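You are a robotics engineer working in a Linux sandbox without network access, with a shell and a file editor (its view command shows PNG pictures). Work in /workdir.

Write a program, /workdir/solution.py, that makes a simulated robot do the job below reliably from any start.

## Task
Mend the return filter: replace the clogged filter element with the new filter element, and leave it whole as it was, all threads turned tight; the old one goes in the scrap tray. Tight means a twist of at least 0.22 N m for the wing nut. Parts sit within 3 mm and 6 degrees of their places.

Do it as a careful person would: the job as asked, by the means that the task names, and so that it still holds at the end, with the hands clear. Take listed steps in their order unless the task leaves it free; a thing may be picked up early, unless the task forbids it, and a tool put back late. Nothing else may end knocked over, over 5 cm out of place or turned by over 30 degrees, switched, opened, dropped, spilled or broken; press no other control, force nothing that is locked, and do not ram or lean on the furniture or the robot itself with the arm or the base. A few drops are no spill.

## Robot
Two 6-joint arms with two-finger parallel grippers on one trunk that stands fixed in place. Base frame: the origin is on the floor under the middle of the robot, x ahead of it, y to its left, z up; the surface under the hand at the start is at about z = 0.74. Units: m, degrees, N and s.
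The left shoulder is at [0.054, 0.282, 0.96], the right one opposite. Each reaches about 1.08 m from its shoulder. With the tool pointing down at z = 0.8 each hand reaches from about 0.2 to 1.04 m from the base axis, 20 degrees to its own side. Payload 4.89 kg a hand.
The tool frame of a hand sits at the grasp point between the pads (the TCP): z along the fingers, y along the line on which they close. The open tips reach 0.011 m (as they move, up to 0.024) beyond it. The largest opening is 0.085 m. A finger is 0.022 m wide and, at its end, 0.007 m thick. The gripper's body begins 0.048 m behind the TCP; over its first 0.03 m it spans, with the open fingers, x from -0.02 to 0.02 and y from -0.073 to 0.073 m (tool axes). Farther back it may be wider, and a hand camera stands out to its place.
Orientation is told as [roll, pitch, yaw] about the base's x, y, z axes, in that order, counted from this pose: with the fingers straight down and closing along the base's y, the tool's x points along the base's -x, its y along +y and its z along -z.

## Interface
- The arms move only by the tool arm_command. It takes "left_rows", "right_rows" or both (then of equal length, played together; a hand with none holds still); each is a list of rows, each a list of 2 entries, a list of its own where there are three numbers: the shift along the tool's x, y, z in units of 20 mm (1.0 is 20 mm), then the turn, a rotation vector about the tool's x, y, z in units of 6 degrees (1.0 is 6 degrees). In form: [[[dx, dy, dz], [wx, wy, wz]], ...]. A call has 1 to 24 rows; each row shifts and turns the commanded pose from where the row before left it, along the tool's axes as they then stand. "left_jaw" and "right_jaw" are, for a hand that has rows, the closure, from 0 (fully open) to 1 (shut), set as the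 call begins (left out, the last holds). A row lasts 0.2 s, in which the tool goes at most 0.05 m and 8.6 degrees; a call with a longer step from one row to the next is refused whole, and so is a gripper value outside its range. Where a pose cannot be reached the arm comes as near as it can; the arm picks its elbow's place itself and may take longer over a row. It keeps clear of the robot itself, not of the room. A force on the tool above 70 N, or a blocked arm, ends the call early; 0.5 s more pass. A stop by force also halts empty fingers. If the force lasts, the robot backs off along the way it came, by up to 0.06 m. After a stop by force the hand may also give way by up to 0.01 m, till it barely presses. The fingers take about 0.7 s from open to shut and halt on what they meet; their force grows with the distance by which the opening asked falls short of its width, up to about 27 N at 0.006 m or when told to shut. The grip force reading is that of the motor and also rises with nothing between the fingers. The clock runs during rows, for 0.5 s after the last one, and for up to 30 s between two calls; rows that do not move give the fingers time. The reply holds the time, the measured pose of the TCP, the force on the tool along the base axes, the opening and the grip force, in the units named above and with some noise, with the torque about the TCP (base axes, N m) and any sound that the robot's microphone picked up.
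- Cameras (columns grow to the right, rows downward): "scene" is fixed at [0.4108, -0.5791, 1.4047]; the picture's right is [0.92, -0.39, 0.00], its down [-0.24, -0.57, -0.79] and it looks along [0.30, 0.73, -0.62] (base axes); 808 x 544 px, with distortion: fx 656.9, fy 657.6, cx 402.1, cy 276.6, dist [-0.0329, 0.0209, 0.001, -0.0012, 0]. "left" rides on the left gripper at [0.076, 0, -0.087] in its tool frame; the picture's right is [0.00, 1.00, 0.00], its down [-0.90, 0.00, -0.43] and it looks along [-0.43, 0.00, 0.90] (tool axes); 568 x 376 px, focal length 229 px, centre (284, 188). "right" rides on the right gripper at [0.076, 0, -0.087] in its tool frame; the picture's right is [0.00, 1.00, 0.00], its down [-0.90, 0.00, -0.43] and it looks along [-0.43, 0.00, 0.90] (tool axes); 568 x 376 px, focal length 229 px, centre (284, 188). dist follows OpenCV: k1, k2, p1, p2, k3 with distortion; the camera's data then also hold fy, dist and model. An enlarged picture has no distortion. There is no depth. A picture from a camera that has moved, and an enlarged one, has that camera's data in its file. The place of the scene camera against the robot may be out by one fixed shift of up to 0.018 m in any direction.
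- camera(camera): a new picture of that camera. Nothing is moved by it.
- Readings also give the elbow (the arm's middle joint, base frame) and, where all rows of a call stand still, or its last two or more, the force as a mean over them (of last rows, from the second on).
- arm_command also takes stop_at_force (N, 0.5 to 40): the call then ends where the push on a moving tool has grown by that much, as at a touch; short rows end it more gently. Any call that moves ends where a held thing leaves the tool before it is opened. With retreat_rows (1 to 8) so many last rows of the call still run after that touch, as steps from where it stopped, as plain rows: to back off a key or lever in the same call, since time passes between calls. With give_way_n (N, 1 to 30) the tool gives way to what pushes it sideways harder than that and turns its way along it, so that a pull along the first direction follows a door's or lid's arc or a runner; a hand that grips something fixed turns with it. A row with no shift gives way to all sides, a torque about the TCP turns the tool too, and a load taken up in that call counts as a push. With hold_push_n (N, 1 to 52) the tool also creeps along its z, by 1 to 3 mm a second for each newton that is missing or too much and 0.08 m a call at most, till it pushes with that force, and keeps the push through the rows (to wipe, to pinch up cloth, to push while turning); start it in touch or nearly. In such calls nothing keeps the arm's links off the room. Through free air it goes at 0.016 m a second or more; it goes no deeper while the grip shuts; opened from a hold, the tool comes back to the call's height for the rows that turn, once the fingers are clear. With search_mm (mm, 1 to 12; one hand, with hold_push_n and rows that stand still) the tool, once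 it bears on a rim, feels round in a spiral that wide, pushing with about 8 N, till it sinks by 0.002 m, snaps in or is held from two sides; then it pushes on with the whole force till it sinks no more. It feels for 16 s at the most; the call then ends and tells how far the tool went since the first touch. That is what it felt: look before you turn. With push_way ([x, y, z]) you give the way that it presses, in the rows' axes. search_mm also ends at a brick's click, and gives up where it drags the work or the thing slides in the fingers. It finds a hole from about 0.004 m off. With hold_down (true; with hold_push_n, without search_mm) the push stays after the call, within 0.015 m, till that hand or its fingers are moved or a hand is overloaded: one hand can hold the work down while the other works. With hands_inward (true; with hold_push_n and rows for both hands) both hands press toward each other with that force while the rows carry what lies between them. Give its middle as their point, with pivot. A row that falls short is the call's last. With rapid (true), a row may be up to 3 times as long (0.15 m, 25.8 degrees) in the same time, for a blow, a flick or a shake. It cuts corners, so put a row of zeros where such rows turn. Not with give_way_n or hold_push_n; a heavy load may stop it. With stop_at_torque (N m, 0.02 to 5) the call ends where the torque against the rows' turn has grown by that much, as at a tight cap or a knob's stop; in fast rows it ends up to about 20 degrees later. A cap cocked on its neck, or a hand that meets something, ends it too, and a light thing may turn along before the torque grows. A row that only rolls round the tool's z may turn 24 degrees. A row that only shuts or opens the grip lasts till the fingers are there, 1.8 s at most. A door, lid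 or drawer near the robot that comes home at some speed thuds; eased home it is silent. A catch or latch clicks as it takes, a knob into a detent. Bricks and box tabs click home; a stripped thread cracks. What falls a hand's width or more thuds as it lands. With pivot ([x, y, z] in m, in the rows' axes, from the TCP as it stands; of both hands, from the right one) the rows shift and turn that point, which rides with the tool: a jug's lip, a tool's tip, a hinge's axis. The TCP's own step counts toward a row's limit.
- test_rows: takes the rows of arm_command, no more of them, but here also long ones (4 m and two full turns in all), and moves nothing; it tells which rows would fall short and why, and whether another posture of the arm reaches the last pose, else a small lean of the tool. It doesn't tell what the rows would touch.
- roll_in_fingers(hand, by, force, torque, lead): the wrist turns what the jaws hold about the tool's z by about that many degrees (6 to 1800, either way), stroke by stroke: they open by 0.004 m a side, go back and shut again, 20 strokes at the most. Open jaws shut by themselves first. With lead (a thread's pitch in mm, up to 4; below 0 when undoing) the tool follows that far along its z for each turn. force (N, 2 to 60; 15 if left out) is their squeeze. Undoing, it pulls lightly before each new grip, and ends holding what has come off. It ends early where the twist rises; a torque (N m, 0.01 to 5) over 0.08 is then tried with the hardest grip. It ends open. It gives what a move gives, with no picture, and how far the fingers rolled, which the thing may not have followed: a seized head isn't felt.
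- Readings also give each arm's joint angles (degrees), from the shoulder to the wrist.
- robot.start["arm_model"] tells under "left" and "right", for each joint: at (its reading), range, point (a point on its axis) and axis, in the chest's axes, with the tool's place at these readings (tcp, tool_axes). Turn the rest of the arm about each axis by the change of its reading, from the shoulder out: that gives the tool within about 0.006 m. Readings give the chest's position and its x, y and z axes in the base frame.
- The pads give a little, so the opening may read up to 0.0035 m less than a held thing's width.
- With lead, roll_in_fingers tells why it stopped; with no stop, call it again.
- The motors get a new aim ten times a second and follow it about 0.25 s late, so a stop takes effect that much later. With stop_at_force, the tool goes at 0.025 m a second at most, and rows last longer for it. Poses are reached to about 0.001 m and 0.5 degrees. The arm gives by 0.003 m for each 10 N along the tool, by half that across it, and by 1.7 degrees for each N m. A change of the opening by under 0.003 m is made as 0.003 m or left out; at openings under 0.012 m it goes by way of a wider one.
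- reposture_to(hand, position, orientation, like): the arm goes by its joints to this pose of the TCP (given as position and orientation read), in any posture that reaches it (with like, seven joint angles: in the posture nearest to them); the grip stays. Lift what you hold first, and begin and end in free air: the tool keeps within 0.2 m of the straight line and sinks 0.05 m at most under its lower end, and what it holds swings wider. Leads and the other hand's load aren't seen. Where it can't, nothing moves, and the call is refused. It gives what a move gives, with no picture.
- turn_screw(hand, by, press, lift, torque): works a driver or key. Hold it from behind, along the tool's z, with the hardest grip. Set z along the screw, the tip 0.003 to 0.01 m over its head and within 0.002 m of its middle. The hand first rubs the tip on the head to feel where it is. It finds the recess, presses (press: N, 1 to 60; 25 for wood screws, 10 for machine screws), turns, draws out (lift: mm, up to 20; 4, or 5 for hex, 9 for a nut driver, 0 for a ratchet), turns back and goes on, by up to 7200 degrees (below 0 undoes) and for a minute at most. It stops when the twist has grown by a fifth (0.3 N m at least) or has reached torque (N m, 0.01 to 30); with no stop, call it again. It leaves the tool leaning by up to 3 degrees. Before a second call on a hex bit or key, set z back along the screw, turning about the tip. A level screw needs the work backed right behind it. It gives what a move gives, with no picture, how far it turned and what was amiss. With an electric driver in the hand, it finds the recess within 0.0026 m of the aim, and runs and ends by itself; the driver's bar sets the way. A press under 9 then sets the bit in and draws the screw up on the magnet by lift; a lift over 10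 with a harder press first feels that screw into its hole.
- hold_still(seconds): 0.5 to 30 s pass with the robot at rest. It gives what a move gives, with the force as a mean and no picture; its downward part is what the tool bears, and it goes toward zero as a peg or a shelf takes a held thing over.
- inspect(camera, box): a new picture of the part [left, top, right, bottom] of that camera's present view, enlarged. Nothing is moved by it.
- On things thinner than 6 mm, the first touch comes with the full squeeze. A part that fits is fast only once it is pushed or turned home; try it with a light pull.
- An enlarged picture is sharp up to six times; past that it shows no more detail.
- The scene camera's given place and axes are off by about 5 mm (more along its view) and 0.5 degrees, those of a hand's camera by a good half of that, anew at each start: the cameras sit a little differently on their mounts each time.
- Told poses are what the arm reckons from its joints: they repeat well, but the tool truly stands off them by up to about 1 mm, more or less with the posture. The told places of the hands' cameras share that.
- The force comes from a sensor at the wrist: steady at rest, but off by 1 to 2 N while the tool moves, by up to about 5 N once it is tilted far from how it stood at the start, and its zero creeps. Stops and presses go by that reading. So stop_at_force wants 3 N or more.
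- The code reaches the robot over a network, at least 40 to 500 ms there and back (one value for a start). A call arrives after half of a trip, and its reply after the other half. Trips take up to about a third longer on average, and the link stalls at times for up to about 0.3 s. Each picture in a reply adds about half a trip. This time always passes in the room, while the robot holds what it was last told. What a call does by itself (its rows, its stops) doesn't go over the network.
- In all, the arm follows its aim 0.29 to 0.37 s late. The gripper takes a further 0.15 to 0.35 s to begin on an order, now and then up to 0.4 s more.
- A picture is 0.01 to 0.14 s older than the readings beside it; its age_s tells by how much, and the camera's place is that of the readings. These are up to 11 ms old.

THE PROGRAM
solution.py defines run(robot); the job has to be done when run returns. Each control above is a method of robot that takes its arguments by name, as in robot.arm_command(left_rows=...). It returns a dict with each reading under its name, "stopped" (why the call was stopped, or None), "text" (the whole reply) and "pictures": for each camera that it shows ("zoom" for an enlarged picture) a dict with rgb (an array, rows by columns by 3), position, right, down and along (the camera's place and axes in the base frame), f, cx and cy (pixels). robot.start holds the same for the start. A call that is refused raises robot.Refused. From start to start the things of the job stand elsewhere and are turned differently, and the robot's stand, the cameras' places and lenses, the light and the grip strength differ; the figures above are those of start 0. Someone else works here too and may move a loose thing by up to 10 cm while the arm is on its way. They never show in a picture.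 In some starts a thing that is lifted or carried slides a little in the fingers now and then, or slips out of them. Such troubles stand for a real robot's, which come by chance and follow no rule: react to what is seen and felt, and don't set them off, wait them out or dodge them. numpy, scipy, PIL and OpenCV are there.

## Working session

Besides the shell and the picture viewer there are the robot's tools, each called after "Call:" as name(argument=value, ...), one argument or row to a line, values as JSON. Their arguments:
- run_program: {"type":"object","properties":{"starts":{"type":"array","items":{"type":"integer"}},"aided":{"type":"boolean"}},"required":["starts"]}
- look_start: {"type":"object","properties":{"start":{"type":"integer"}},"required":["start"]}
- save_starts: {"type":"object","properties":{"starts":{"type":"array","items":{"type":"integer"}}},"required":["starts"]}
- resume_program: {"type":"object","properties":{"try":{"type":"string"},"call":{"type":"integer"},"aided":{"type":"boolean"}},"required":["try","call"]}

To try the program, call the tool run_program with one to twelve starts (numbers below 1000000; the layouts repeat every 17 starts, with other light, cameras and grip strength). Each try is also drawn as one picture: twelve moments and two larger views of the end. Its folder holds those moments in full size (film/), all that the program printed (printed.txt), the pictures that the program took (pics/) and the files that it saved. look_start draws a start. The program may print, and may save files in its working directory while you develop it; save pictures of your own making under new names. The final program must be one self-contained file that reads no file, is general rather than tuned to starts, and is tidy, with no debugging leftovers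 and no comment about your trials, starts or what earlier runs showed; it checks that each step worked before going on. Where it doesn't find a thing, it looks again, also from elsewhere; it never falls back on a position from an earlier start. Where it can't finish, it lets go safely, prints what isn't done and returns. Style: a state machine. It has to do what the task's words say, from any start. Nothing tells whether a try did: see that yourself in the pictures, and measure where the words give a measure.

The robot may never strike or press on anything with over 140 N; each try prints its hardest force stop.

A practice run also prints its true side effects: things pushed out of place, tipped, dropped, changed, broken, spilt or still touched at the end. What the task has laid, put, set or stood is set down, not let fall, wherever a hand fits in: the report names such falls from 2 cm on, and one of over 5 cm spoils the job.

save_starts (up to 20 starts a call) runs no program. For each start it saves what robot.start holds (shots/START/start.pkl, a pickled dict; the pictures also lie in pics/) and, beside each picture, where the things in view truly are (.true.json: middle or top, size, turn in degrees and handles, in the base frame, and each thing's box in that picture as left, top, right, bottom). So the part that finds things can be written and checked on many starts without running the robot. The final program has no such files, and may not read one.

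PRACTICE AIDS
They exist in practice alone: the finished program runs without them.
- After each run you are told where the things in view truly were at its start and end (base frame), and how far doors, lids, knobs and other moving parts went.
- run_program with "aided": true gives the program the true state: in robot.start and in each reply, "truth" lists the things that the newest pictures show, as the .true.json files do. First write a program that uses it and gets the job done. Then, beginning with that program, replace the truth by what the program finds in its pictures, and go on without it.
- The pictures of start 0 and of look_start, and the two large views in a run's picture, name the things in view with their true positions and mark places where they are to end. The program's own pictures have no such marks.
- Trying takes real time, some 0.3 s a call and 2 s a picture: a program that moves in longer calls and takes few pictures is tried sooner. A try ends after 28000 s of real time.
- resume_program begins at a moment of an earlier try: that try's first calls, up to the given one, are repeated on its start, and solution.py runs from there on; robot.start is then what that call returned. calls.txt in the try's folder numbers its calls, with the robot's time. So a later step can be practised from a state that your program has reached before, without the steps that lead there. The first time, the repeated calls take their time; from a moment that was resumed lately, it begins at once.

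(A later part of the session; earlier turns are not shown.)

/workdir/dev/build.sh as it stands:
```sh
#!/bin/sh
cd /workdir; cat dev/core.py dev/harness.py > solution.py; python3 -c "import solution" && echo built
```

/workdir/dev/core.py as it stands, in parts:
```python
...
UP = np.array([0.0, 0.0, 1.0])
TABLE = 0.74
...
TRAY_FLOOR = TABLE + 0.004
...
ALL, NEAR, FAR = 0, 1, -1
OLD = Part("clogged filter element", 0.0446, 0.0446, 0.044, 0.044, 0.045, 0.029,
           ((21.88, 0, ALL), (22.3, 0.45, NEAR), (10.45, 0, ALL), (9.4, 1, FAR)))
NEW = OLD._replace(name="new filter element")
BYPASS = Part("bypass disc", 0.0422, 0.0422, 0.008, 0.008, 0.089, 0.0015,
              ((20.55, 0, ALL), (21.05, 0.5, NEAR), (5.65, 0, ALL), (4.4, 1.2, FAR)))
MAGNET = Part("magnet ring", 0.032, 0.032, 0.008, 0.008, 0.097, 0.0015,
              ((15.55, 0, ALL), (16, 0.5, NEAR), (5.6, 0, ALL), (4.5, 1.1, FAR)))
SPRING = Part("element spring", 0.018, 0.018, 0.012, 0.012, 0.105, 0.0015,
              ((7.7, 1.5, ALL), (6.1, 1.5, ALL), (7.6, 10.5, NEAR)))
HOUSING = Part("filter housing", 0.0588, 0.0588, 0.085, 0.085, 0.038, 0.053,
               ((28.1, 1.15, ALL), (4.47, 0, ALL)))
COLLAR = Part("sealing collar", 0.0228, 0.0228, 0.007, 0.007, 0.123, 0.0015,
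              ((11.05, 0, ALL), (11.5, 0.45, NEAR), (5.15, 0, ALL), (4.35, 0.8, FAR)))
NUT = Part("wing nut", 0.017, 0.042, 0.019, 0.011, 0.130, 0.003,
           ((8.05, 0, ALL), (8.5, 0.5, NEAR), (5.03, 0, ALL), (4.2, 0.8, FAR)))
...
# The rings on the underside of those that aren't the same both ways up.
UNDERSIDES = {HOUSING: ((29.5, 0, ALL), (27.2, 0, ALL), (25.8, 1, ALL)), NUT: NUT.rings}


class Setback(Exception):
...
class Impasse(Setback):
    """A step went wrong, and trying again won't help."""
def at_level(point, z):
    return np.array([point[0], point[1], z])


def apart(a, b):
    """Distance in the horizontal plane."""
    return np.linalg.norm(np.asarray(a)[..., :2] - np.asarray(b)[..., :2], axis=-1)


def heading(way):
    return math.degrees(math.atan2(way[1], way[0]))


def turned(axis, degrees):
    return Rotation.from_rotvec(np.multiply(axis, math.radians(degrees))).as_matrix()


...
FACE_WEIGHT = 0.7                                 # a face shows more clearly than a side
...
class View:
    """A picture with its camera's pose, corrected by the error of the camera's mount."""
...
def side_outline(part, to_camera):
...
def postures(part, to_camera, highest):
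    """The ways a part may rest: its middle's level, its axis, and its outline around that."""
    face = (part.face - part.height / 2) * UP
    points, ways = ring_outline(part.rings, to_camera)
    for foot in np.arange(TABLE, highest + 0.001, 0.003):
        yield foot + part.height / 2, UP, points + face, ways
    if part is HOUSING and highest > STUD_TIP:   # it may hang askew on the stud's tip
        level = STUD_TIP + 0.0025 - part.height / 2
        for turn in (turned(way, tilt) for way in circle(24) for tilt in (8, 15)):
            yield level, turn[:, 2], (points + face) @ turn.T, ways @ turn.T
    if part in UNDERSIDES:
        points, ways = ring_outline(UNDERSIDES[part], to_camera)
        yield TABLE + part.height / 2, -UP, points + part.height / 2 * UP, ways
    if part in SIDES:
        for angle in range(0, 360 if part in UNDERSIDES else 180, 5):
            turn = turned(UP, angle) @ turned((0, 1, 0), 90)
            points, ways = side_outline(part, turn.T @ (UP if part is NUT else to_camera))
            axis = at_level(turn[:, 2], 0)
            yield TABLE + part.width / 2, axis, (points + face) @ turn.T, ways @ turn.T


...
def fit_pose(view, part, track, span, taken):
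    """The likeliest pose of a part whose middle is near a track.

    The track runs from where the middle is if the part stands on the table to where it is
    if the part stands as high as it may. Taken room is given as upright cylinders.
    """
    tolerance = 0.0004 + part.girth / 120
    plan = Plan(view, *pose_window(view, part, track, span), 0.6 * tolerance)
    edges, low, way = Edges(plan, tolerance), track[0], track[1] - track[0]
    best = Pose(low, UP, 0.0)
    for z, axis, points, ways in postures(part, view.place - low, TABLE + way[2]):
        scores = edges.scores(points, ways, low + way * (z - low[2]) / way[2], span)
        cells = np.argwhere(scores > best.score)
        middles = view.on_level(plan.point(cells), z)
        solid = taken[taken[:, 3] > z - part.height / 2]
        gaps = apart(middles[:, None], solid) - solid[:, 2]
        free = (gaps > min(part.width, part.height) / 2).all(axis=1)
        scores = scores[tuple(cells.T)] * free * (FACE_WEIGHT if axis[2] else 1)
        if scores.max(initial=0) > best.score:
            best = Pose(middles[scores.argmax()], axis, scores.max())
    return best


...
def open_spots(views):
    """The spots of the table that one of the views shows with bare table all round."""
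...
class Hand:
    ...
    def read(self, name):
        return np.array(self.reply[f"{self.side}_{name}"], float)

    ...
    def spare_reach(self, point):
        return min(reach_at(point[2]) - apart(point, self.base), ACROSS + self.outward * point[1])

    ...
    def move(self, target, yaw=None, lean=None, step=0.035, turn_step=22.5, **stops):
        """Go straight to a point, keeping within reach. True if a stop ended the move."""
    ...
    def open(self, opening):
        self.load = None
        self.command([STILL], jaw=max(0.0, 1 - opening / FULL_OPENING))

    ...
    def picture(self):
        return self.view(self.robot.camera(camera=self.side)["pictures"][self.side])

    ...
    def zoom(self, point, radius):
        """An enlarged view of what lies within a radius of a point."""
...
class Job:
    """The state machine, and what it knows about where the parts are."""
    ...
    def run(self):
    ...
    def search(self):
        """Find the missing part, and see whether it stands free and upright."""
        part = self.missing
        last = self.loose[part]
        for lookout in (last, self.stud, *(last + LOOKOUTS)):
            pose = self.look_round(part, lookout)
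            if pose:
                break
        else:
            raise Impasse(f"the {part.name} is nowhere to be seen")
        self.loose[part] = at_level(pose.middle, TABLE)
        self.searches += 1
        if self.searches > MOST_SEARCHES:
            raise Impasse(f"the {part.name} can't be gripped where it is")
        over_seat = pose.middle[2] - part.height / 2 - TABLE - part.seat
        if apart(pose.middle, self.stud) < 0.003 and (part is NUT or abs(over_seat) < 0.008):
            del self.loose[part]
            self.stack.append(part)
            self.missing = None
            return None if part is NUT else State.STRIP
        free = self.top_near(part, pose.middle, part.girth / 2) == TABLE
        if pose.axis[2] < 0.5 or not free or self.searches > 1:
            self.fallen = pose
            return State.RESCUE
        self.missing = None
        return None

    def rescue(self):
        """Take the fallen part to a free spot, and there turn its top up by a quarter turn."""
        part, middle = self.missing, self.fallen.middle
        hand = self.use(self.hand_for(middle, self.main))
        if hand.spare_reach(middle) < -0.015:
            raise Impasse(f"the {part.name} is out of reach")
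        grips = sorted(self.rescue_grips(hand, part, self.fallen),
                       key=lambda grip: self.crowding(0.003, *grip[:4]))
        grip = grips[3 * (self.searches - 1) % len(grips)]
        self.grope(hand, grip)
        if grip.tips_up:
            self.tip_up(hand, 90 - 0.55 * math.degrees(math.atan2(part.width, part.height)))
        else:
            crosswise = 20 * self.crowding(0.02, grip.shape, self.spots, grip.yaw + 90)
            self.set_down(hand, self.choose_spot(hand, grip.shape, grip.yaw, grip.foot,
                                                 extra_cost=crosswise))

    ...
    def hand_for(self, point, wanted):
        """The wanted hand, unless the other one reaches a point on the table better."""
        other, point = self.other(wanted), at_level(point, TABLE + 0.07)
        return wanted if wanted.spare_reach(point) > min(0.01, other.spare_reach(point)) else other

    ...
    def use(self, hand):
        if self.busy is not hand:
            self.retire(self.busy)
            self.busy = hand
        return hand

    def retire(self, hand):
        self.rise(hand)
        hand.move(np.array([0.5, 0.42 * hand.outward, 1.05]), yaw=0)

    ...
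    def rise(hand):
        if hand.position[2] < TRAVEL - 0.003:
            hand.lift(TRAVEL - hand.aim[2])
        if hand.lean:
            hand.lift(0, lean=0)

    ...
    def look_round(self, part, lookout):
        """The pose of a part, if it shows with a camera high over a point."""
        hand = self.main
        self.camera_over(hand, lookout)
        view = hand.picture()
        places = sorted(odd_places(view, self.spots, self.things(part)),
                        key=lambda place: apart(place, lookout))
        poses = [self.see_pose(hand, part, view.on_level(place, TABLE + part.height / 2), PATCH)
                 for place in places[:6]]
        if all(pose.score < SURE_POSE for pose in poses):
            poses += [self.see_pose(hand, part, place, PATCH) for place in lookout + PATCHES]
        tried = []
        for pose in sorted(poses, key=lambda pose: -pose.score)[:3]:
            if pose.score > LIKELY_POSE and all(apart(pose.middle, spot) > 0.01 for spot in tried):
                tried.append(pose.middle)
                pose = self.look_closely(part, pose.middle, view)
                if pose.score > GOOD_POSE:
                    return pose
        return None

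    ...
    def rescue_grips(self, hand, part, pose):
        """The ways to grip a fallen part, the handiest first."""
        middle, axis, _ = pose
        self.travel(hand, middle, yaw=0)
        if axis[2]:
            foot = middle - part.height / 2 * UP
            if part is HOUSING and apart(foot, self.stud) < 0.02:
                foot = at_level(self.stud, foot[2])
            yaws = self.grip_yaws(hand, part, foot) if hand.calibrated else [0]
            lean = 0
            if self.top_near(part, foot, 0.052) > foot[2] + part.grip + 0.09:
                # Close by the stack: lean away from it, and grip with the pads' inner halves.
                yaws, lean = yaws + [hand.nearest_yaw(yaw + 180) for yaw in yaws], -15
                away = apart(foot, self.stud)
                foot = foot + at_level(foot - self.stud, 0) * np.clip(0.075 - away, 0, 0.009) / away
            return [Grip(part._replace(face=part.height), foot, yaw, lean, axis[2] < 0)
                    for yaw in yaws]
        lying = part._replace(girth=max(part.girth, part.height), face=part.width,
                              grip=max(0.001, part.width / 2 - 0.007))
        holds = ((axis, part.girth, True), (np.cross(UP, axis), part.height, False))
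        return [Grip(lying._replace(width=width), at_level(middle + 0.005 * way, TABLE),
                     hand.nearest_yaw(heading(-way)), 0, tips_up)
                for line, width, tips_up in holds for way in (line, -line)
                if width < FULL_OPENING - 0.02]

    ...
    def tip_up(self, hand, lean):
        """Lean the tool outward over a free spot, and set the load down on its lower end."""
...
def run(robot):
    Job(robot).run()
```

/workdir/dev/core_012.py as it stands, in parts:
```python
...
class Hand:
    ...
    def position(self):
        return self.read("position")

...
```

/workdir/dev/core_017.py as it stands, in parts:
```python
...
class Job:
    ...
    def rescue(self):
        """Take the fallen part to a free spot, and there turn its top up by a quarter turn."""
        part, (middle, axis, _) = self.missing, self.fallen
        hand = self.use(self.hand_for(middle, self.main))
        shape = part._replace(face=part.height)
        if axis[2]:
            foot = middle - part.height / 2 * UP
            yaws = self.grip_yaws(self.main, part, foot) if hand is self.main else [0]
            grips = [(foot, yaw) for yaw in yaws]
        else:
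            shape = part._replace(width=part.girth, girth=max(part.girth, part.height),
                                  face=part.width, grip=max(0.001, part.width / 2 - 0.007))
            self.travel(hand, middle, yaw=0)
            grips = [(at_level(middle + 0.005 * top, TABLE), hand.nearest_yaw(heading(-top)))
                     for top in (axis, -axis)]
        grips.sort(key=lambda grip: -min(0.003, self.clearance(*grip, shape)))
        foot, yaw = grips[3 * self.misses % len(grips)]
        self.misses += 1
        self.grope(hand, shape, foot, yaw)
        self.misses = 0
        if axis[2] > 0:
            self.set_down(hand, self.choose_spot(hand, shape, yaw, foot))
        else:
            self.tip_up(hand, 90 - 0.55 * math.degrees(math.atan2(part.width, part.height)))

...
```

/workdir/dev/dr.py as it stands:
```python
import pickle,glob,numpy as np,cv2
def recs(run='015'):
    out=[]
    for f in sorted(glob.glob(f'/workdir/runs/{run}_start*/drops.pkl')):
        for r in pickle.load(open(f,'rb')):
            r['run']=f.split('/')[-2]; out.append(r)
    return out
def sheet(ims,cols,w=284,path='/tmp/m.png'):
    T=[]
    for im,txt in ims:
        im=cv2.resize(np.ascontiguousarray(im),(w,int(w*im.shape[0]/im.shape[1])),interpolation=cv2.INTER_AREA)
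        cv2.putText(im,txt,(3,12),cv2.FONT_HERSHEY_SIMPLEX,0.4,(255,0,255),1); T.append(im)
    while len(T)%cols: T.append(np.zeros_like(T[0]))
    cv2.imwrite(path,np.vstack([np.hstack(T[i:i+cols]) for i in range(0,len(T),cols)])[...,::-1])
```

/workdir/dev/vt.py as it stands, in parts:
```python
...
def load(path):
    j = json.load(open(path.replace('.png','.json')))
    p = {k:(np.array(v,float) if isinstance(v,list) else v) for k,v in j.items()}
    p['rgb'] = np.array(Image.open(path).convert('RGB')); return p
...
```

View /tmp/m.png

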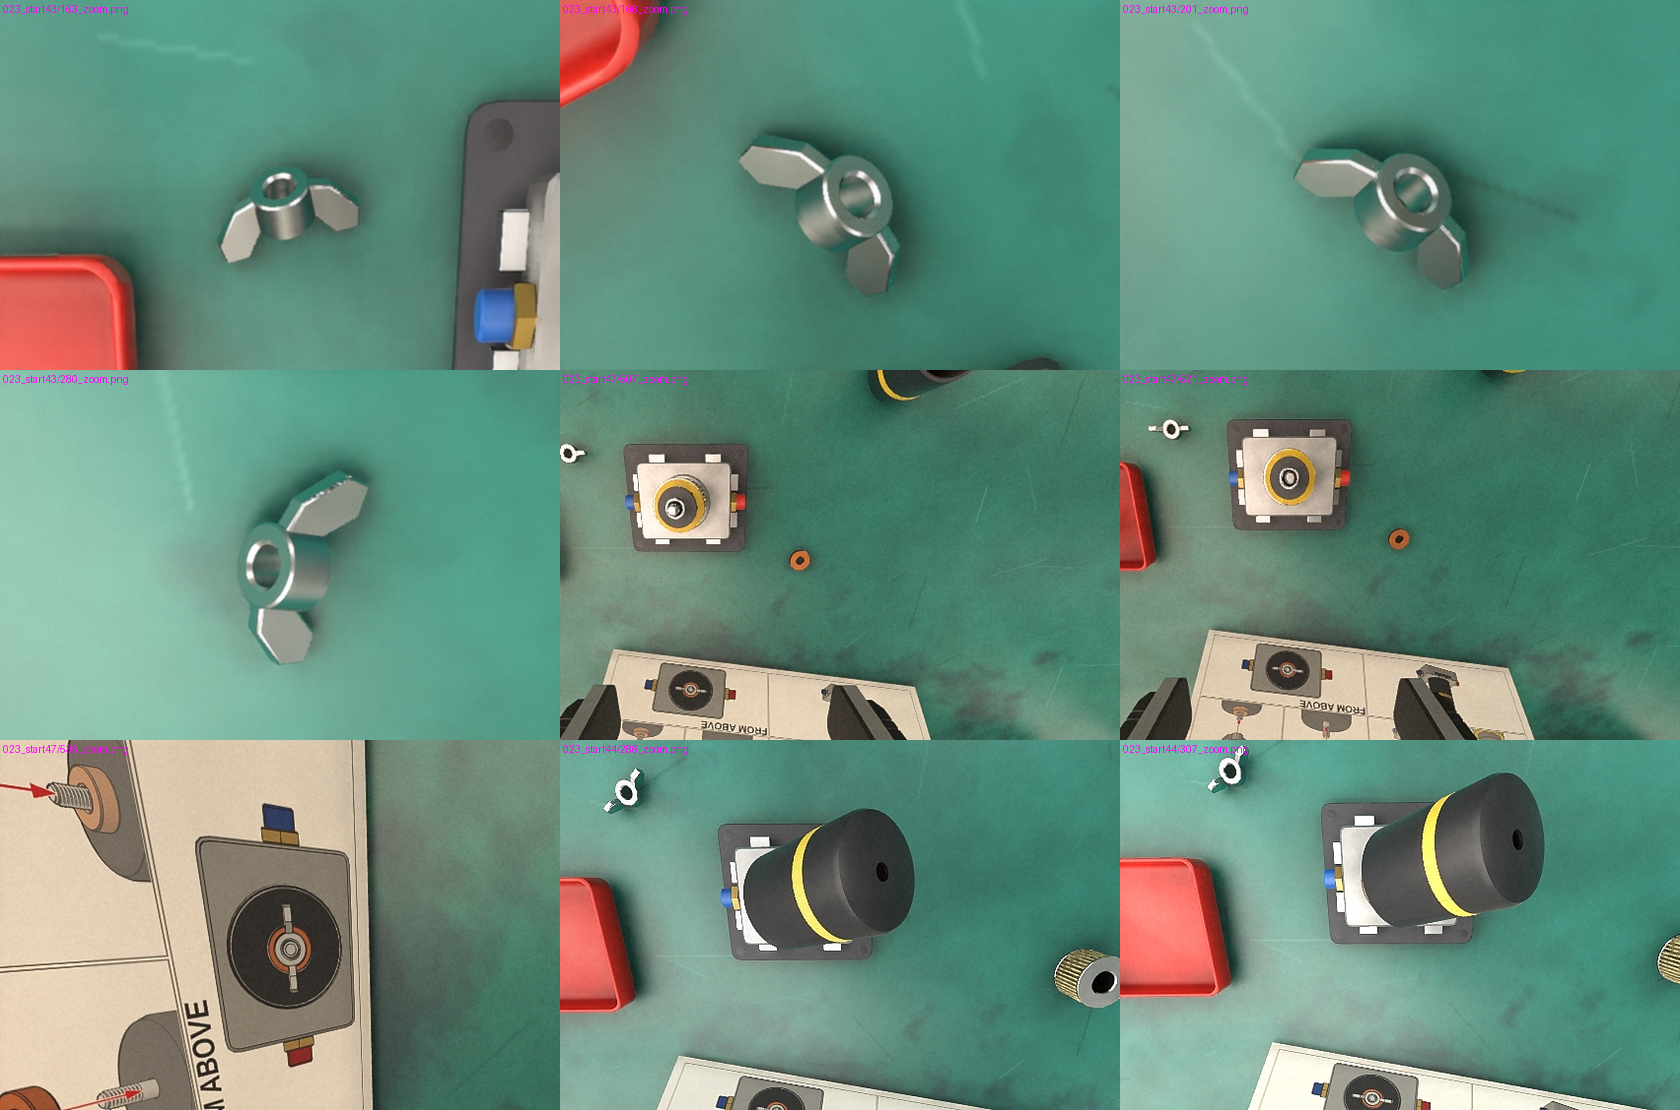

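```bash
cd /workdir; python3 - <<'EOF'
p='dev/core.py'; s=open(p).read()
def rep(a,b):
    global s
    assert s.count(a)==1,(s.count(a),a)
    s=s.replace(a,b)
rep("""UNDERSIDES = {HOUSING: ((29.5, 0, ALL), (27.2, 0, ALL), (25.8, 1, ALL)), NUT: NUT.rings}
""","""UNDERSIDES = {HOUSING: ((29.5, 0, ALL), (27.2, 0, ALL), (25.8, 1, ALL)), NUT: NUT.rings}
ON_WINGS = 129                # the tilt of the nut when it rests on its wing tips
""")
rep("""def turned(axis, degrees):
""","""def on_end(axis):
    \"\"\"Whether a part with this axis stands, either way up, rather than lies.\"\"\"
    return abs(axis[2]) > 0.9


def turned(axis, degrees):
""")
rep("""        for angle in range(0, 360 if part in UNDERSIDES else 180, 5):
            turn = turned(UP, angle) @ turned((0, 1, 0), 90)
            points, ways = side_outline(part, turn.T @ (UP if part is NUT else to_camera))
            axis = at_level(turn[:, 2], 0)
            yield TABLE + part.width / 2, axis, (points + face) @ turn.T, ways @ turn.T
""","""        for turn in (turned(UP, angle) @ turned((0, 1, 0), tilt)
                     for tilt in ((90, ON_WINGS) if part is NUT else (90,))
                     for angle in range(0, 360 if part in UNDERSIDES else 180, 5)):
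            points, ways = side_outline(part, turn.T @ (UP if part is NUT else to_camera))
            yield TABLE + part.width / 2, turn[:, 2], (points + face) @ turn.T, ways @ turn.T
""")
rep("(FACE_WEIGHT if axis[2] else 1)","(FACE_WEIGHT if on_end(axis) else 1)")
rep("        if axis[2]:\n","        if on_end(axis):\n")
rep("""        part, middle = self.missing, self.fallen.middle
        hand = self.use(self.hand_for(middle, self.main))
        if hand.spare_reach(middle) < -0.015:
            raise Impasse(f"the {part.name} is out of reach")
""","""        part, (middle, axis, _) = self.missing, self.fallen
        hand = self.use(self.hand_for(middle, self.main))
""")
rep("""        if grip.tips_up:
            self.tip_up(hand, 90 - 0.55 * math.degrees(math.atan2(part.width, part.height)))
""","""        if grip.tips_up and axis[2] < -0.5 and not on_end(axis):
            self.tip_up(hand, ON_WINGS - 90)
        elif grip.tips_up:
            self.tip_up(hand, 90 - 0.55 * math.degrees(math.atan2(part.width, part.height)))
""")
rep('''"""Take the fallen part to a free spot, and there turn its top up by a quarter turn."""''',
    '''"""Take the fallen part to a free spot, and there tip it into its next higher posture."""''')
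rep('is nowhere to be seen")','is nowhere to be seen within reach")')
rep("""        tried = []
        for pose in sorted(poses, key=lambda pose: -pose.score)[:3]:
""","""        poses = [pose for pose in poses
                 if max(hand.spare_reach(pose.middle) for hand in self.hands) > -0.015]
        tried = []
        for pose in sorted(poses, key=lambda pose: -pose.score)[:3]:
""")
open(p,'w').write(s)
EOF
awk 'length>100' dev/core.py; cat /tmp/tq.py
```

```text
import sys,time; sys.path.insert(0,'/workdir/dev')
from dr import *
from core import *
from multiprocessing import Pool
cv2.setNumThreads(1)
R=recs()
ORDER=[OLD]+OVER_ELEMENT
def job_for(r):
    j=Job.__new__(Job); j.stud=r['stud']; j.tray=r['tray']; part=PARTS[r['part']]
    j.stack=ORDER[:ORDER.index(part)]; j.loose={PARTS[k]:v for k,v in r['lying'].items() if k!=r['part']}
    return j
def see(j,part,v,middle,span,seen=None):
    top=j.top_near(part,middle,span+part.girth/2)
    track=np.array([seen.on_level(middle,z) if seen else at_level(middle,z) for z in np.array([TABLE,top+.001])+part.height/2])
    return fit_pose(v,part,track,span,np.array([(*f[:2],o.width/2-.004,9) for o,f in j.loose.items() if o is not part]+[(*j.stud[:2],.036,HEAD_TOP-.012),(*j.stud[:2],.055,TABLE+.005)]))
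def one(i):
    r=R[i]; t=r['truth']
    if not t or t['centre'][2]<.7: return None
    V=[View(p['picture'],p['mount']) for p in r['pics'] if p['kind']=='close']; part=PARTS[r['part']]
    c=np.array(t['centre']); t0=time.time(); j=job_for(r)
    a=see(j,part,V[0],c+(.003,-.002,0),.012); b=see(j,part,V[1],a.middle,max(.0025,part.height/12),V[0])
    s=f"{i:3} {part.name[-7:]:8} tilt{t['tilt']:4} z{c[2]:.3f} d{apart(c,j.stud):.3f} {time.time()-t0:.1f}s {a.score:.2f} {b.score:.2f} e={np.round((b.middle-c)*1000).astype(int)} az={b.axis[2]:.0f} "
    if abs(b.axis[2])<.5: s+=f"dh={(heading(b.axis)-t['yaw'])%180-90:.0f} "
    s+='free' if j.top_near(part,b.middle,part.girth/2)<=TABLE else ''
    return part.name,t['tilt'],s
if __name__=='__main__':
    with Pool(2) as P: out=[o for o in P.map(one,range(len(R))) if o]
    for o in sorted(out): print(o[2])
```

```bash
cd /workdir; cat > /tmp/tn.py <<'EOF'
import sys,glob,pickle,json; sys.path.insert(0,'/workdir/dev')
from core import *
from PIL import Image
from multiprocessing import Pool
cv2.setNumThreads(1)
jobs=[]
for d in sorted(glob.glob('/workdir/runs/0[12]*_start*')):
    try: F=pickle.load(open(d+'/fits.pkl','rb'))
    except Exception: continue
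    z=sorted(glob.glob(d+'/pics/*zoom.png'),key=lambda f:int(f.split('/')[-1].split('_')[0]))
    k=0
    for f in F:
        if f['name']=='pose' and f['part']=='wing nut' and f['truth'] and 'taken' in f and f['n']<=len(z) and apart(f['track'][0],f['truth']['centre'])<f['span']+0.01:
            k+=1
            if k<13: jobs.append((d,z[f['n']-1],f))
def one(j):
    d,png,f=j
    pic=json.load(open(png[:-3]+'json')); pic={k:np.array(v) if isinstance(v,list) else v for k,v in pic.items()}
    pic['rgb']=np.array(Image.open(png).convert('RGB'))
    v=View(pic,np.zeros(6)); v.place,v.axes=f['place'],f['axes']
    p=fit_pose(v,NUT,f['track'],f['span'],f['taken'])
    t=f['truth']
    return t['tilt'],f"{d[-13:]} z{f['n']} span {f['span']:.3f} true tilt {t['tilt']} old {f['fit'][2]:.2f} new {p.score:.2f} tilt {math.degrees(math.acos(np.clip(p.axis[2],-1,1))):.0f} e={np.round((p.middle-t['centre'])*1000).astype(int)} dh={(heading(p.axis)-t['yaw'])%180-90:.0f}"
if __name__=='__main__':
    with Pool(2) as P: out=P.map(one,jobs)
    zero=[s for t,s in out if t==0]
    print(len(zero),'upright;', 'wrong:',*[s for s in zero if ' tilt 0 e' not in s],sep='\n')
    for t,s in out:
        if t: print(s)
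EOF
python3 /tmp/tn.py
```

```text
multiprocessing.pool.RemoteTraceback: 
"""
Traceback (most recent call last):
  File "/tmp/tn.py", line 21, in one
    p=fit_pose(v,NUT,f['track'],f['span'],f['taken'])
  File "/workdir/dev/core.py", line 344, in fit_pose
    solid = taken[taken[:, 3] > z - part.height / 2]
                  ~~~~~^^^^^^
TypeError: list indices must be integers or slices, not tuple
"""

The above exception was the direct cause of the following exception:

Traceback (most recent call last):
  File "/tmp/tn.py", line 25, in <module>
    with Pool(2) as P: out=P.map(one,jobs)
                           ~~~~~^^^^^^^^^^
TypeError: list indices must be integers or slices, not tuple
```

```bash
cd /workdir; sed -i "s/'taken' in f and/isinstance(f.get('taken'),np.ndarray) and/" /tmp/tn.py; python3 /tmp/tn.py
```

```text
96
upright;
wrong:
ns/018_start2 z46 span 0.050 true tilt 0 old 0.35 new 0.35 tilt 90 e=[-46 -13  -1] dh=69
ns/020_start5 z24 span 0.050 true tilt 0 old 0.69 new 0.69 tilt 180 e=[0 0 0] dh=-2
s/023_start46 z26 span 0.050 true tilt 0 old 0.43 new 0.43 tilt 90 e=[23 25 -1] dh=87
ns/018_start0 z23 span 0.050 true tilt 90 old 0.89 new 0.89 tilt 90 e=[ 1  0 -1] dh=2
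ns/018_start0 z24 span 0.012 true tilt 90 old 0.88 new 0.88 tilt 90 e=[ 1  0 -1] dh=2
ns/018_start0 z25 span 0.003 true tilt 90 old 0.70 new 0.70 tilt 90 e=[ 1  2 -1] dh=2
ns/018_start2 z40 span 0.050 true tilt 90 old 0.82 new 0.82 tilt 90 e=[-1 -1 -1] dh=1
ns/018_start2 z43 span 0.012 true tilt 90 old 0.81 new 0.81 tilt 90 e=[ 0 -1 -1] dh=1
ns/018_start2 z44 span 0.003 true tilt 90 old 0.74 new 0.74 tilt 90 e=[ 0  0 -1] dh=6
s/023_start43 z23 span 0.050 true tilt 129 old 0.60 new 0.85 tilt 129 e=[-1 -1  0] dh=0
s/023_start43 z24 span 0.050 true tilt 129 old 0.60 new 0.89 tilt 129 e=[-1 -1  0] dh=0
s/023_start43 z25 span 0.050 true tilt 129 old 0.39 new 0.39 tilt 90 e=[ 52 -43   0] dh=75
s/023_start43 z31 span 0.012 true tilt 129 old 0.64 new 0.89 tilt 129 e=[ 0 -1  0] dh=0
s/023_start43 z32 span 0.003 true tilt 129 old 0.59 new 0.65 tilt 129 e=[-2 -1  0] dh=-5
s/023_start43 z33 span 0.050 true tilt 129 old 0.57 new 0.79 tilt 129 e=[ 0 -2  0] dh=1
s/023_start43 z34 span 0.050 true tilt 129 old 0.52 new 0.75 tilt 129 e=[ 0 -2  0] dh=1
s/023_start43 z41 span 0.012 true tilt 129 old 0.64 new 0.85 tilt 129 e=[ 0 -2  0] dh=1
s/023_start43 z42 span 0.003 true tilt 129 old 0.56 new 0.56 tilt 90 e=[-3 -1  0] dh=1
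s/023_start43 z43 span 0.050 true tilt 129 old 0.52 new 0.89 tilt 129 e=[ 0 -1  0] dh=1
s/023_start43 z45 span 0.050 true tilt 129 old 0.57 new 0.89 tilt 129 e=[ 0 -1  0] dh=1
s/023_start43 z52 span 0.012 true tilt 129 old 0.63 new 0.97 tilt 129 e=[ 0 -1  0] dh=1
s/023_start44 z24 span 0.050 true tilt 90 old 0.80 new 0.80 tilt 90 e=[ 0  1 -1] dh=-4
s/023_start44 z28 span 0.012 true tilt 90 old 0.80 new 0.80 tilt 90 e=[ 0  1 -1] dh=1
s/023_start44 z29 span 0.003 true tilt 90 old 0.69 new 0.69 tilt 90 e=[ 0  1 -1] dh=1
```

```bash
cd /workdir; ls -la dev; grep -n "solve_mount" runs/023_start43/log.txt | tail -n 1; grep -n "solve_mount" runs/023_start47/log.txt | sed -n '4p;8p'; sed -n 118,122p runs/023_start43/calls.txt; sed -n 655,669p runs/023_start47/log.txt | cut -c1-170
```

```text
total 448
drwxr-xr-x 2 agent agent  4096 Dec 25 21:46 .
drwxr-xr-x 8 agent agent  4096 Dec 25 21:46 ..
-rwxr-xr-x 1 agent agent   112 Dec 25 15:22 build.sh
-rw-r--r-- 1 agent agent 67698 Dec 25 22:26 core.py
-rw-r--r-- 1 agent agent 45547 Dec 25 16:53 core_012.py
-rw-r--r-- 1 agent agent 50469 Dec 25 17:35 core_014.py
-rw-r--r-- 1 agent agent 63963 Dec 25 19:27 core_017.py
-rw-r--r-- 1 agent agent 66763 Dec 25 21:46 core_021.py
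-rw-r--r-- 1 agent agent 56267 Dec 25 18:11 core_pre_search.py
-rw-r--r-- 1 agent agent   684 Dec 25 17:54 dr.py
-rw-r--r-- 1 agent agent  1756 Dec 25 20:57 drop.py
-rw-r--r-- 1 agent agent   546 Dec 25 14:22 e1.py
-rw-r--r-- 1 agent agent  1176 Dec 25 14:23 e2.py
-rw-r--r-- 1 agent agent  1344 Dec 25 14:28 e3.py
-rw-r--r-- 1 agent agent  1528 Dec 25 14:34 e4.py
-rw-r--r-- 1 agent agent  1818 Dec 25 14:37 e5.py
-rw-r--r-- 1 agent agent  1493 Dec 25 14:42 e6.py
-rw-r--r-- 1 agent agent   734 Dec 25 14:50 e7.py
-rw-r--r-- 1 agent agent  1966 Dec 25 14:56 e8.py
-rw-r--r-- 1 agent agent  6035 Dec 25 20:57 harness.py
-rw-r--r-- 1 agent agent  4257 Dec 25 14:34 lib0.py
-rw-r--r-- 1 agent agent   663 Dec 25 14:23 mont.py
-rw-r--r-- 1 agent agent  3944 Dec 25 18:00 pose.py
-rw-r--r-- 1 agent agent  7565 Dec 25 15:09 v1.py
-rw-r--r-- 1 agent agent   640 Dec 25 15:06 vt.py
-rw-r--r-- 1 agent agent   183 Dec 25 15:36 zp.py
42:      solve_mount (array([ 0.58,  3.03, -0.96]), array([-0.07,  0.12,  0.06]), array([ 0.7849, -0.0108,  0.881 ]), np.float64(0.1))
42:      solve_mount (array([-3.42,  1.39, -0.82]), array([ 0.13, -0.04, -0.  ]), array([0.7854, 0.1406, 0.881 ]), np.float64(0.05))
348:      solve_mount (array([-0.78, -1.81, -1.16]), array([-0.17,  0.03,  0.01]), array([ 0.6902, -0.041 ,  0.784 ]), np.float64(0.24))
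118 168.6 s arm_command
119 171.3 s hold_still
120 172.8 s arm_command
121 174.5 s arm_command
122 176.1 s arm_command
446 t=636 l n1 d=[0 0 0] w=[0 0 0] ft_jaw=1.00 p=[0.7208, 0.2599, 0.812] o=[-0.1, -0.1, 0.0] F=[-0.6, 0.1, 0.8] Tz=0.0 op=0.0587 g=39.9  
447 inspect z86 [203, 202, 382, 321]
      FIT HOUSING z86 score=0.72 c=[0.7209 0.2598 0.825 ] dg=[ 0.13 -0.58  0.  ] T [0.72, 0.259, 0.783] [0.74, 0.825] tilt 0
>> carry left
448 t=637 l n2 d=[  0.    0.  -44.7] w=[0. 0. 0.] p=[0.7206, 0.26, 0.857] o=[-0.1, 0.0, 0.0] F=[-0.4, -0.2, -1.1] Tz=-0.01 op=0.0587 g=40.7  
449 t=638 l n3 d=[-29.  -53.2 -84.2] w=[0. 0. 0.] p=[0.7493, 0.2075, 0.9411] o=[-0.1, 0.0, 0.0] F=[-0.4, 0.0, -1.0] Tz=0.0 op=0.0587 g=40.4  
!! DROP filter housing [0.7492 0.2071 0.8693]
450 t=641 l n4 d=[-17.  -31.1 -48.7] w=[0. 0. 0.] ft_jaw=0.29 p=[0.7664, 0.1767, 0.9896] o=[-0.2, 0.0, 0.0] F=[-0.7, 0.4, 0.6] Tz=0.0 op=0.0608 g=0.2  heard: thud
451 t=642 l n3 d=[0 0 0] w=[0 0 0] p=[0.7664, 0.1767, 0.9896] o=[-0.2, 0.0, 0.0] F=[-0.6, 0.7, 0.4] Tz=0.0 op=0.0608 g=0.1  
452 t=644 l n1 d=[0 0 0] w=[0 0 0] ft_jaw=1.00 p=[0.7664, 0.1767, 0.9896] o=[-0.2, 0.0, 0.0] F=[-0.5, 0.7, -0.2] Tz=-0.01 op=0.0 g=30.9  
!! SETBACK carry the filter housing slipped out
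>> recover
453 t=646 l n0 d=0 w=0 econds=2.00 p=[0.7664, 0.1767, 0.9896] o=[-0.2, 0.0, 0.0] F=[-0.5, 0.3, 0.1] Tz=-0.01 op=0.0 g=31.1  
454 t=648 l n1 d=[0 0 0] w=[0 0 0] ft_jaw=0.07 p=[0.7664, 0.1767, 0.9896] o=[-0.2, 0.0, 0.0] F=[-0.8, 0.3, 0.2] Tz=-0.01 op=0.0792 g=0.1  
>> search
```

```bash
cd /workdir; python3 - <<'EOF'
import pickle,glob
f=sorted(glob.glob('/workdir/shots/*/start.pkl'))[0]
s=pickle.load(open(f,'rb'))
print({k:s['arm_model'][k]['point'][0] for k in ('left','right')})
EOF
cat > dev/resume.py <<'EOF'


# ======== resume experiment (practice only) ========
def _resumed(robot):
    st = dict(robot.hold_still(seconds=0.5))
    st['pictures'] = {s: robot.camera(camera=s)['pictures'][s] for s in ('left', 'right')}
    st['arm_model'] = robot.start.get('arm_model') or {s: dict(point=[[0.054, y, 0]]) for s, y in (('left', 0.282), ('right', -0.282))}
    robot.start = st
    job = Job(robot)
    L, R = job.hands
    def mount(h, a, b): h.mount, h.calibrated = np.append(np.array(a) / 1000, np.radians(b)), True
    T = lambda x, y: np.array([x, y, TABLE])
    if R.position[0] > 0.6:
        job.main = R; mount(R, [0.58, 3.03, -0.96], [-0.07, 0.12, 0.06])
        job.stud = np.array([0.7849, -0.0108, 0.881]); job.stack.pop()
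        job.loose = {NEW: T(0.787, 0.287), NUT: T(0.73, -0.13)}; job.missing = NUT
    else:
        job.main = L; mount(L, [-3.42, 1.39, -0.82], [0.13, -0.04, 0]); mount(R, [-0.78, -1.81, -1.16], [-0.17, 0.03, 0.01])
        job.stud = np.array([0.7854, 0.1406, 0.881]); job.stack = [NEW, BYPASS, MAGNET, SPRING]; job.scrapped = True
        job.loose = {OLD: T(0.825, -0.084) + 0.004 * UP, NUT: T(0.74, 0.02), COLLAR: T(0.85, 0.269), HOUSING: T(0.766, 0.177)}; job.missing = HOUSING
    job.tray = at_level(job.stud + (0.04, -0.225, 0), TRAY_FLOOR)
    views = []
    for h in job.hands:
        job.rise(h)
        for x, y in ((0.55, 0.25), (0.72, 0.22)):
            h.move(np.array([x, y * h.outward, 1.1]), yaw=0); views.append(h.picture())
        job.retire(h)
    job.spots = open_spots(views); job.busy = job.main
    Job.survey = lambda s: None
    job.run()
_run = _resumed
EOF
cat dev/core.py dev/harness.py dev/resume.py > solution.py; python3 -m py_compile solution.py
```

```text
{'left': [0.06, 0.42, 0.0], 'right': [0.06, -0.42, 0.0]}
```

Call:
resume_program(
  try="023_start43",
  call=121,
  aided=true,
)

```text
start 43: the program ran to its end; ended at 890 s after 512 calls; force stops 0; side effects: none; picture: runs/024_start43/film.png
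truly, at the start (base frame, m): new filter element middle [0.787, 0.287, 0.762], turned -25.0 degrees; filter housing middle [0.785, -0.01, 0.82], turned -90.0 degrees; sealing collar middle [0.785, -0.01, 0.866], turned -90.0 degrees; wing nut middle [0.785, -0.01, 0.879], turned -90.0 degrees; filter scrap top [0.825, -0.235, 0.744], turned -90.0 degrees; scrap tray middle [0.825, -0.235, 0.757], turned -90.0 degrees; filter head middle [0.785, -0.01, 0.814], turned -90.0 degrees
truly, at the end (base frame, m): new filter element middle [0.785, -0.01, 0.807], turned -26.0 degrees; filter housing middle [0.785, -0.01, 0.82], turned -90.0 degrees; sealing collar middle [0.785, -0.01, 0.866], turned -90.0 degrees; wing nut middle [0.785, -0.01, 0.879], turned 85.0 degrees; clogged filter element middle [0.825, -0.235, 0.766], turned -89.0 degrees; filter scrap top [0.825, -0.235, 0.744], turned -90.0 degrees
RESCUE: the fingers didn't close on the wing nut
RESCUE: the fingers didn't close on the wing nut
The filter is mended, with 0.33 N m on the wing nut, and the clogged element is in the scrap tray.
```

```bash
cd /workdir; sed -i "s/\[\[0.054, y, 0\]\]) for s, y in (('left', 0.282), ('right', -0.282))/[[0.06, y, 0]]) for s, y in (('left', 0.42), ('right', -0.42))/" dev/resume.py; grep -n "SETBACK\|span=0.00\|>> rescue\|>> tip_up\|>> set_down\|jaw=1.00" runs/024_start43/log.txt | head -n 24 | cut -c1-200; cat dev/core.py dev/harness.py dev/resume.py > solution.py
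```

```text
30:      POSE ing nut z3 span=0.0025 score=0.85 m=[ 0.7592 -0.1254  0.7485] ax=[ 0.75  0.2  -0.63] 0.8s T e=[-1  0  0] tilt 129 yaw -75.0
31:>> rescue
39:30 t=224 r n1 d=[0 0 0] w=[0 0 0] ht_jaw=1.00 p=[0.7605, -0.1289, 0.7713] o=[0.0, -0.1, 104.7] F=[-1.4, 0.1, 6.0] Tz=-0.02 op=0.0112 g=34.2  
40:!! SETBACK grope the fingers didn't close on the wing nut
62:      POSE ing nut z6 span=0.0025 score=0.64 m=[ 0.7616 -0.1234  0.7485] ax=[0.98 0.17 0.  ] 0.9s T e=[-1  0 -1] tilt 90 yaw -75.0
63:>> rescue
72:52 t=268 r n1 d=[0 0 0] w=[0 0 0] ht_jaw=1.00 p=[0.7666, -0.1235, 0.7637] o=[0.1, 0.0, -179.1] F=[-0.8, 0.8, 0.7] Tz=-0.01 op=0.0035 g=29.9  
73:!! SETBACK grope the fingers didn't close on the wing nut
94:      POSE ing nut z9 span=0.0025 score=0.62 m=[ 0.7411 -0.1217  0.7495] ax=[0. 0. 1.] 0.8s T e=[-1 -1  0] tilt 0 yaw -9.0
95:>> rescue
105:73 t=309 r n1 d=[0 0 0] w=[0 0 0] ht_jaw=1.00 p=[0.7413, -0.1224, 0.7667] o=[-0.2, -0.1, -8.9] F=[0.0, 0.1, -0.2] Tz=0.0 op=0.0166 g=35.0  
108:>> set_down right
132:      POSE ing nut z13 span=0.0025 score=0.63 m=[ 0.7102 -0.1402  0.7495] ax=[0. 0. 1.] 0.8s T e=[-1  0  0] tilt 0 yaw -9.0
146:99 t=345 r n1 d=[0 0 0] w=[0 0 0] ht_jaw=1.00 p=[0.785, -0.0101, 0.889] o=[0.3, 0.0, 0.0] F=[-0.2, 0.1, 0.7] Tz=0.02 op=0.0227 g=34.8  
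150:>> set_down right
173:118 t=368 r n1 d=[0 0 0] w=[0 0 0] ht_jaw=1.00 p=[0.7849, -0.0103, 0.8506] o=[0.3, 0.0, 0.0] F=[-0.4, -0.1, 0.0] Tz=0.03 op=0.0589 g=34.7  
177:>> set_down right
199:136 t=394 r n1 d=[0 0 0] w=[0 0 0] ht_jaw=1.00 p=[0.7845, -0.01, 0.8713] o=[0.3, 0.0, 0.0] F=[-0.5, 0.2, -1.0] Tz=0.0 op=0.0179 g=34.4  
203:>> set_down right
226:155 t=417 r n1 d=[0 0 0] w=[0 0 0] ht_jaw=1.00 p=[0.7837, -0.0102, 0.8627] o=[0.4, 0.0, 0.0] F=[-0.1, 0.7, -0.2] Tz=0.03 op=0.032 g=35.2  
230:>> set_down right
252:173 t=439 r n1 d=[0 0 0] w=[0 0 0] ht_jaw=1.00 p=[0.7848, -0.0101, 0.8532] o=[0.3, 0.0, 0.0] F=[-0.2, 0.1, 2.0] Tz=0.01 op=0.0419 g=34.8  
256:>> set_down right
279:192 t=466 r n1 d=[0 0 0] w=[0 0 0] ht_jaw=1.00 p=[0.7841, -0.01, 0.8361] o=[0.2, 0.0, 0.0] F=[-0.4, 0.2, -0.5] Tz=0.02 op=0.0445 g=34.8  
```

Call:
resume_program(
  try="023_start47",
  call=454,
  aided=true,
)

```text
start 47: the program ran to its end; ended at 1136 s after 302 calls; force stops 0; side effects: none; picture: runs/025_start47/film.png
truly, at the start (base frame, m): new filter element middle [0.678, 0.148, 0.762], turned 86.0 degrees; filter housing middle [0.785, 0.14, 0.82], turned -90.0 degrees; sealing collar middle [0.785, 0.14, 0.866], turned -90.0 degrees; wing nut middle [0.785, 0.14, 0.879], turned -90.0 degrees; filter scrap top [0.825, -0.085, 0.744], turned -90.0 degrees; filter head middle [0.785, 0.14, 0.814], turned -90.0 degrees; scrap tray middle [0.825, -0.085, 0.757], turned -90.0 degrees
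truly, at the end (base frame, m): new filter element middle [0.785, 0.139, 0.807], turned 85.0 degrees; bypass disc middle [0.785, 0.14, 0.833], turned -93.0 degrees; magnet ring middle [0.785, 0.14, 0.841], turned -91.0 degrees; filter housing middle [0.786, 0.14, 0.82], turned 118.0 degrees; sealing collar middle [0.785, 0.14, 0.866], turned -90.0 degrees; wing nut middle [0.785, 0.14, 0.879], turned -99.0 degrees; clogged filter element middle [0.825, -0.084, 0.766], turned -90.0 degrees; filter scrap top [0.825, -0.085, 0.744], turned -90.0 degrees
BUILD: the filter housing slipped out
The filter is mended, with 0.34 N m on the wing nut, and the clogged element is in the scrap tray.
```

Call:
resume_program(
  try="023_start43",
  call=169,
  aided=true,
)

```text
start 43: the program ran to its end; ended at 985 s after 518 calls; force stops 0; side effects: none; picture: runs/026_start43/film.png
truly, at the start (base frame, m): new filter element middle [0.787, 0.287, 0.762], turned -25.0 degrees; filter housing middle [0.785, -0.01, 0.82], turned -90.0 degrees; sealing collar middle [0.785, -0.01, 0.866], turned -90.0 degrees; wing nut middle [0.785, -0.01, 0.879], turned -90.0 degrees; filter scrap top [0.825, -0.235, 0.744], turned -90.0 degrees; scrap tray middle [0.825, -0.235, 0.757], turned -90.0 degrees; filter head middle [0.785, -0.01, 0.814], turned -90.0 degrees
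truly, at the end (base frame, m): new filter element middle [0.785, -0.01, 0.807], turned -26.0 degrees; filter housing middle [0.785, -0.01, 0.82], turned -90.0 degrees; sealing collar middle [0.785, -0.01, 0.866], turned -90.0 degrees; wing nut middle [0.785, -0.01, 0.879], turned 81.0 degrees; clogged filter element middle [0.825, -0.235, 0.766], turned -89.0 degrees; filter scrap top [0.825, -0.235, 0.744], turned -90.0 degrees
RESCUE: the fingers didn't close on the wing nut
The filter is mended, with 0.34 N m on the wing nut, and the clogged element is in the scrap tray.
```

```bash
cd /workdir; grep -n "SETBACK\|span=0.00\|>> rescue\|>> tip_up\|>> set_down\|jaw=1.00" runs/026_start43/log.txt | head -n 16 | cut -c1-200; sed -n 31,40p runs/024_start43/log.txt | cut -c1-220
```

```text
30:      POSE ing nut z3 span=0.0025 score=0.84 m=[ 0.7111 -0.1245  0.7485] ax=[ 0.77  0.13 -0.63] 0.7s T e=[ 0 -1  0] tilt 129 yaw -81.0
31:>> rescue
39:30 t=309 r n1 d=[0 0 0] w=[0 0 0] ht_jaw=1.00 p=[0.7148, -0.123, 0.7637] o=[0.0, -0.1, -178.3] F=[-0.3, 0.7, -0.3] Tz=0.01 op=0.0416 g=34.3  
41:>> tip_up right
71:      POSE ing nut z6 span=0.0025 score=0.80 m=[ 0.6176 -0.1139  0.7485] ax=[-0.09  1.    0.  ] 0.8s T e=[ 0 -1 -1] tilt 90 yaw 6.0
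72:>> rescue
79:58 t=361 r n1 d=[0 0 0] w=[0 0 0] ht_jaw=1.00 p=[0.6168, -0.1085, 0.7652] o=[0.0, 0.2, -85.0] F=[-0.5, 0.0, 2.7] Tz=0.0 op=0.0163 g=35.1  
80:!! SETBACK grope the fingers didn't close on the wing nut
101:      POSE ing nut z9 span=0.0025 score=0.63 m=[ 0.6244 -0.1394  0.7495] ax=[0. 0. 1.] 0.8s T e=[-1 -1  0] tilt 0 yaw -47.0
102:>> rescue
111:78 t=392 r n1 d=[0 0 0] w=[0 0 0] ht_jaw=1.00 p=[0.6254, -0.14, 0.7674] o=[-0.2, 0.1, 133.8] F=[-0.8, 0.0, -0.3] Tz=0.01 op=0.0166 g=34.7  
114:>> set_down right
137:      POSE ing nut z13 span=0.0025 score=0.63 m=[ 0.6189 -0.1394  0.7495] ax=[0. 0. 1.] 0.7s T e=[ 0 -1  0] tilt 0 yaw -47.0
151:103 t=428 r n1 d=[0 0 0] w=[0 0 0] ht_jaw=1.00 p=[0.7846, -0.0107, 0.8882] o=[0.2, 0.1, -0.2] F=[-0.3, -0.2, -0.3] Tz=0.0 op=0.0227 g=34.6  
155:>> set_down right
178:122 t=452 r n1 d=[0 0 0] w=[0 0 0] ht_jaw=1.00 p=[0.785, -0.0105, 0.85] o=[-0.2, 0.3, -0.2] F=[-0.4, 0.1, -0.2] Tz=0.01 op=0.0589 g=34.5  
>> rescue
24 t=208 r n3 d=[-0.2  0.7 -0.8] w=[ 0.   0.  64.2] p=[0.7589, -0.1251, 0.9282] o=[0.1, -0.1, -0.1] F=[-0.6, 0.1, -0.8] Tz=0.01 op=0.0368 g=0.1  
>> grope right
25 t=209 r n1 d=[0 0 0] w=[0 0 0] ht_jaw=0.66 p=[0.759, -0.1251, 0.9281] o=[0.1, -0.1, 0.0] F=[-0.6, 0.4, -0.8] Tz=0.01 op=0.0288 g=0.0  
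26 t=211 r n5 d=[ 1.5 -3.1  0.1] w=[   0.    0. -105.] p=[0.7606, -0.1294, 0.9283] o=[0.3, -0.2, 105.0] F=[-0.2, 0.3, -0.5] Tz=0.01 op=0.0288 g=0.1  
27 t=212 r n1 d=[-0.1  0.1 23.7] w=[0. 0. 0.] p=[0.7597, -0.1285, 0.9047] o=[0.3, -0.2, 104.8] F=[-0.1, 0.6, -0.7] Tz=0.01 op=0.0288 g=0.1  
28 t=217 r n24 d=[ 0.   0.  70.8] w=[0. 0. 0.] _force=4.00 p=[0.76, -0.1288, 0.8347] o=[0.2, -0.2, 104.8] F=[-0.3, 0.3, -0.2] Tz=0.01 op=0.0288 g=0.1  
29 t=223 r n23 d=[ 0.   0.  67.8] w=[0. 0. 0.] _force=4.00 p=[0.7601, -0.1286, 0.7673] o=[0.3, -0.2, 104.8] F=[-0.1, 0.2, -0.3] Tz=0.01 op=0.0288 g=0.0  
30 t=224 r n1 d=[0 0 0] w=[0 0 0] ht_jaw=1.00 p=[0.7605, -0.1289, 0.7713] o=[0.0, -0.1, 104.7] F=[-1.4, 0.1, 6.0] Tz=-0.02 op=0.0112 g=34.2  
!! SETBACK grope the fingers didn't close on the wing nut
```

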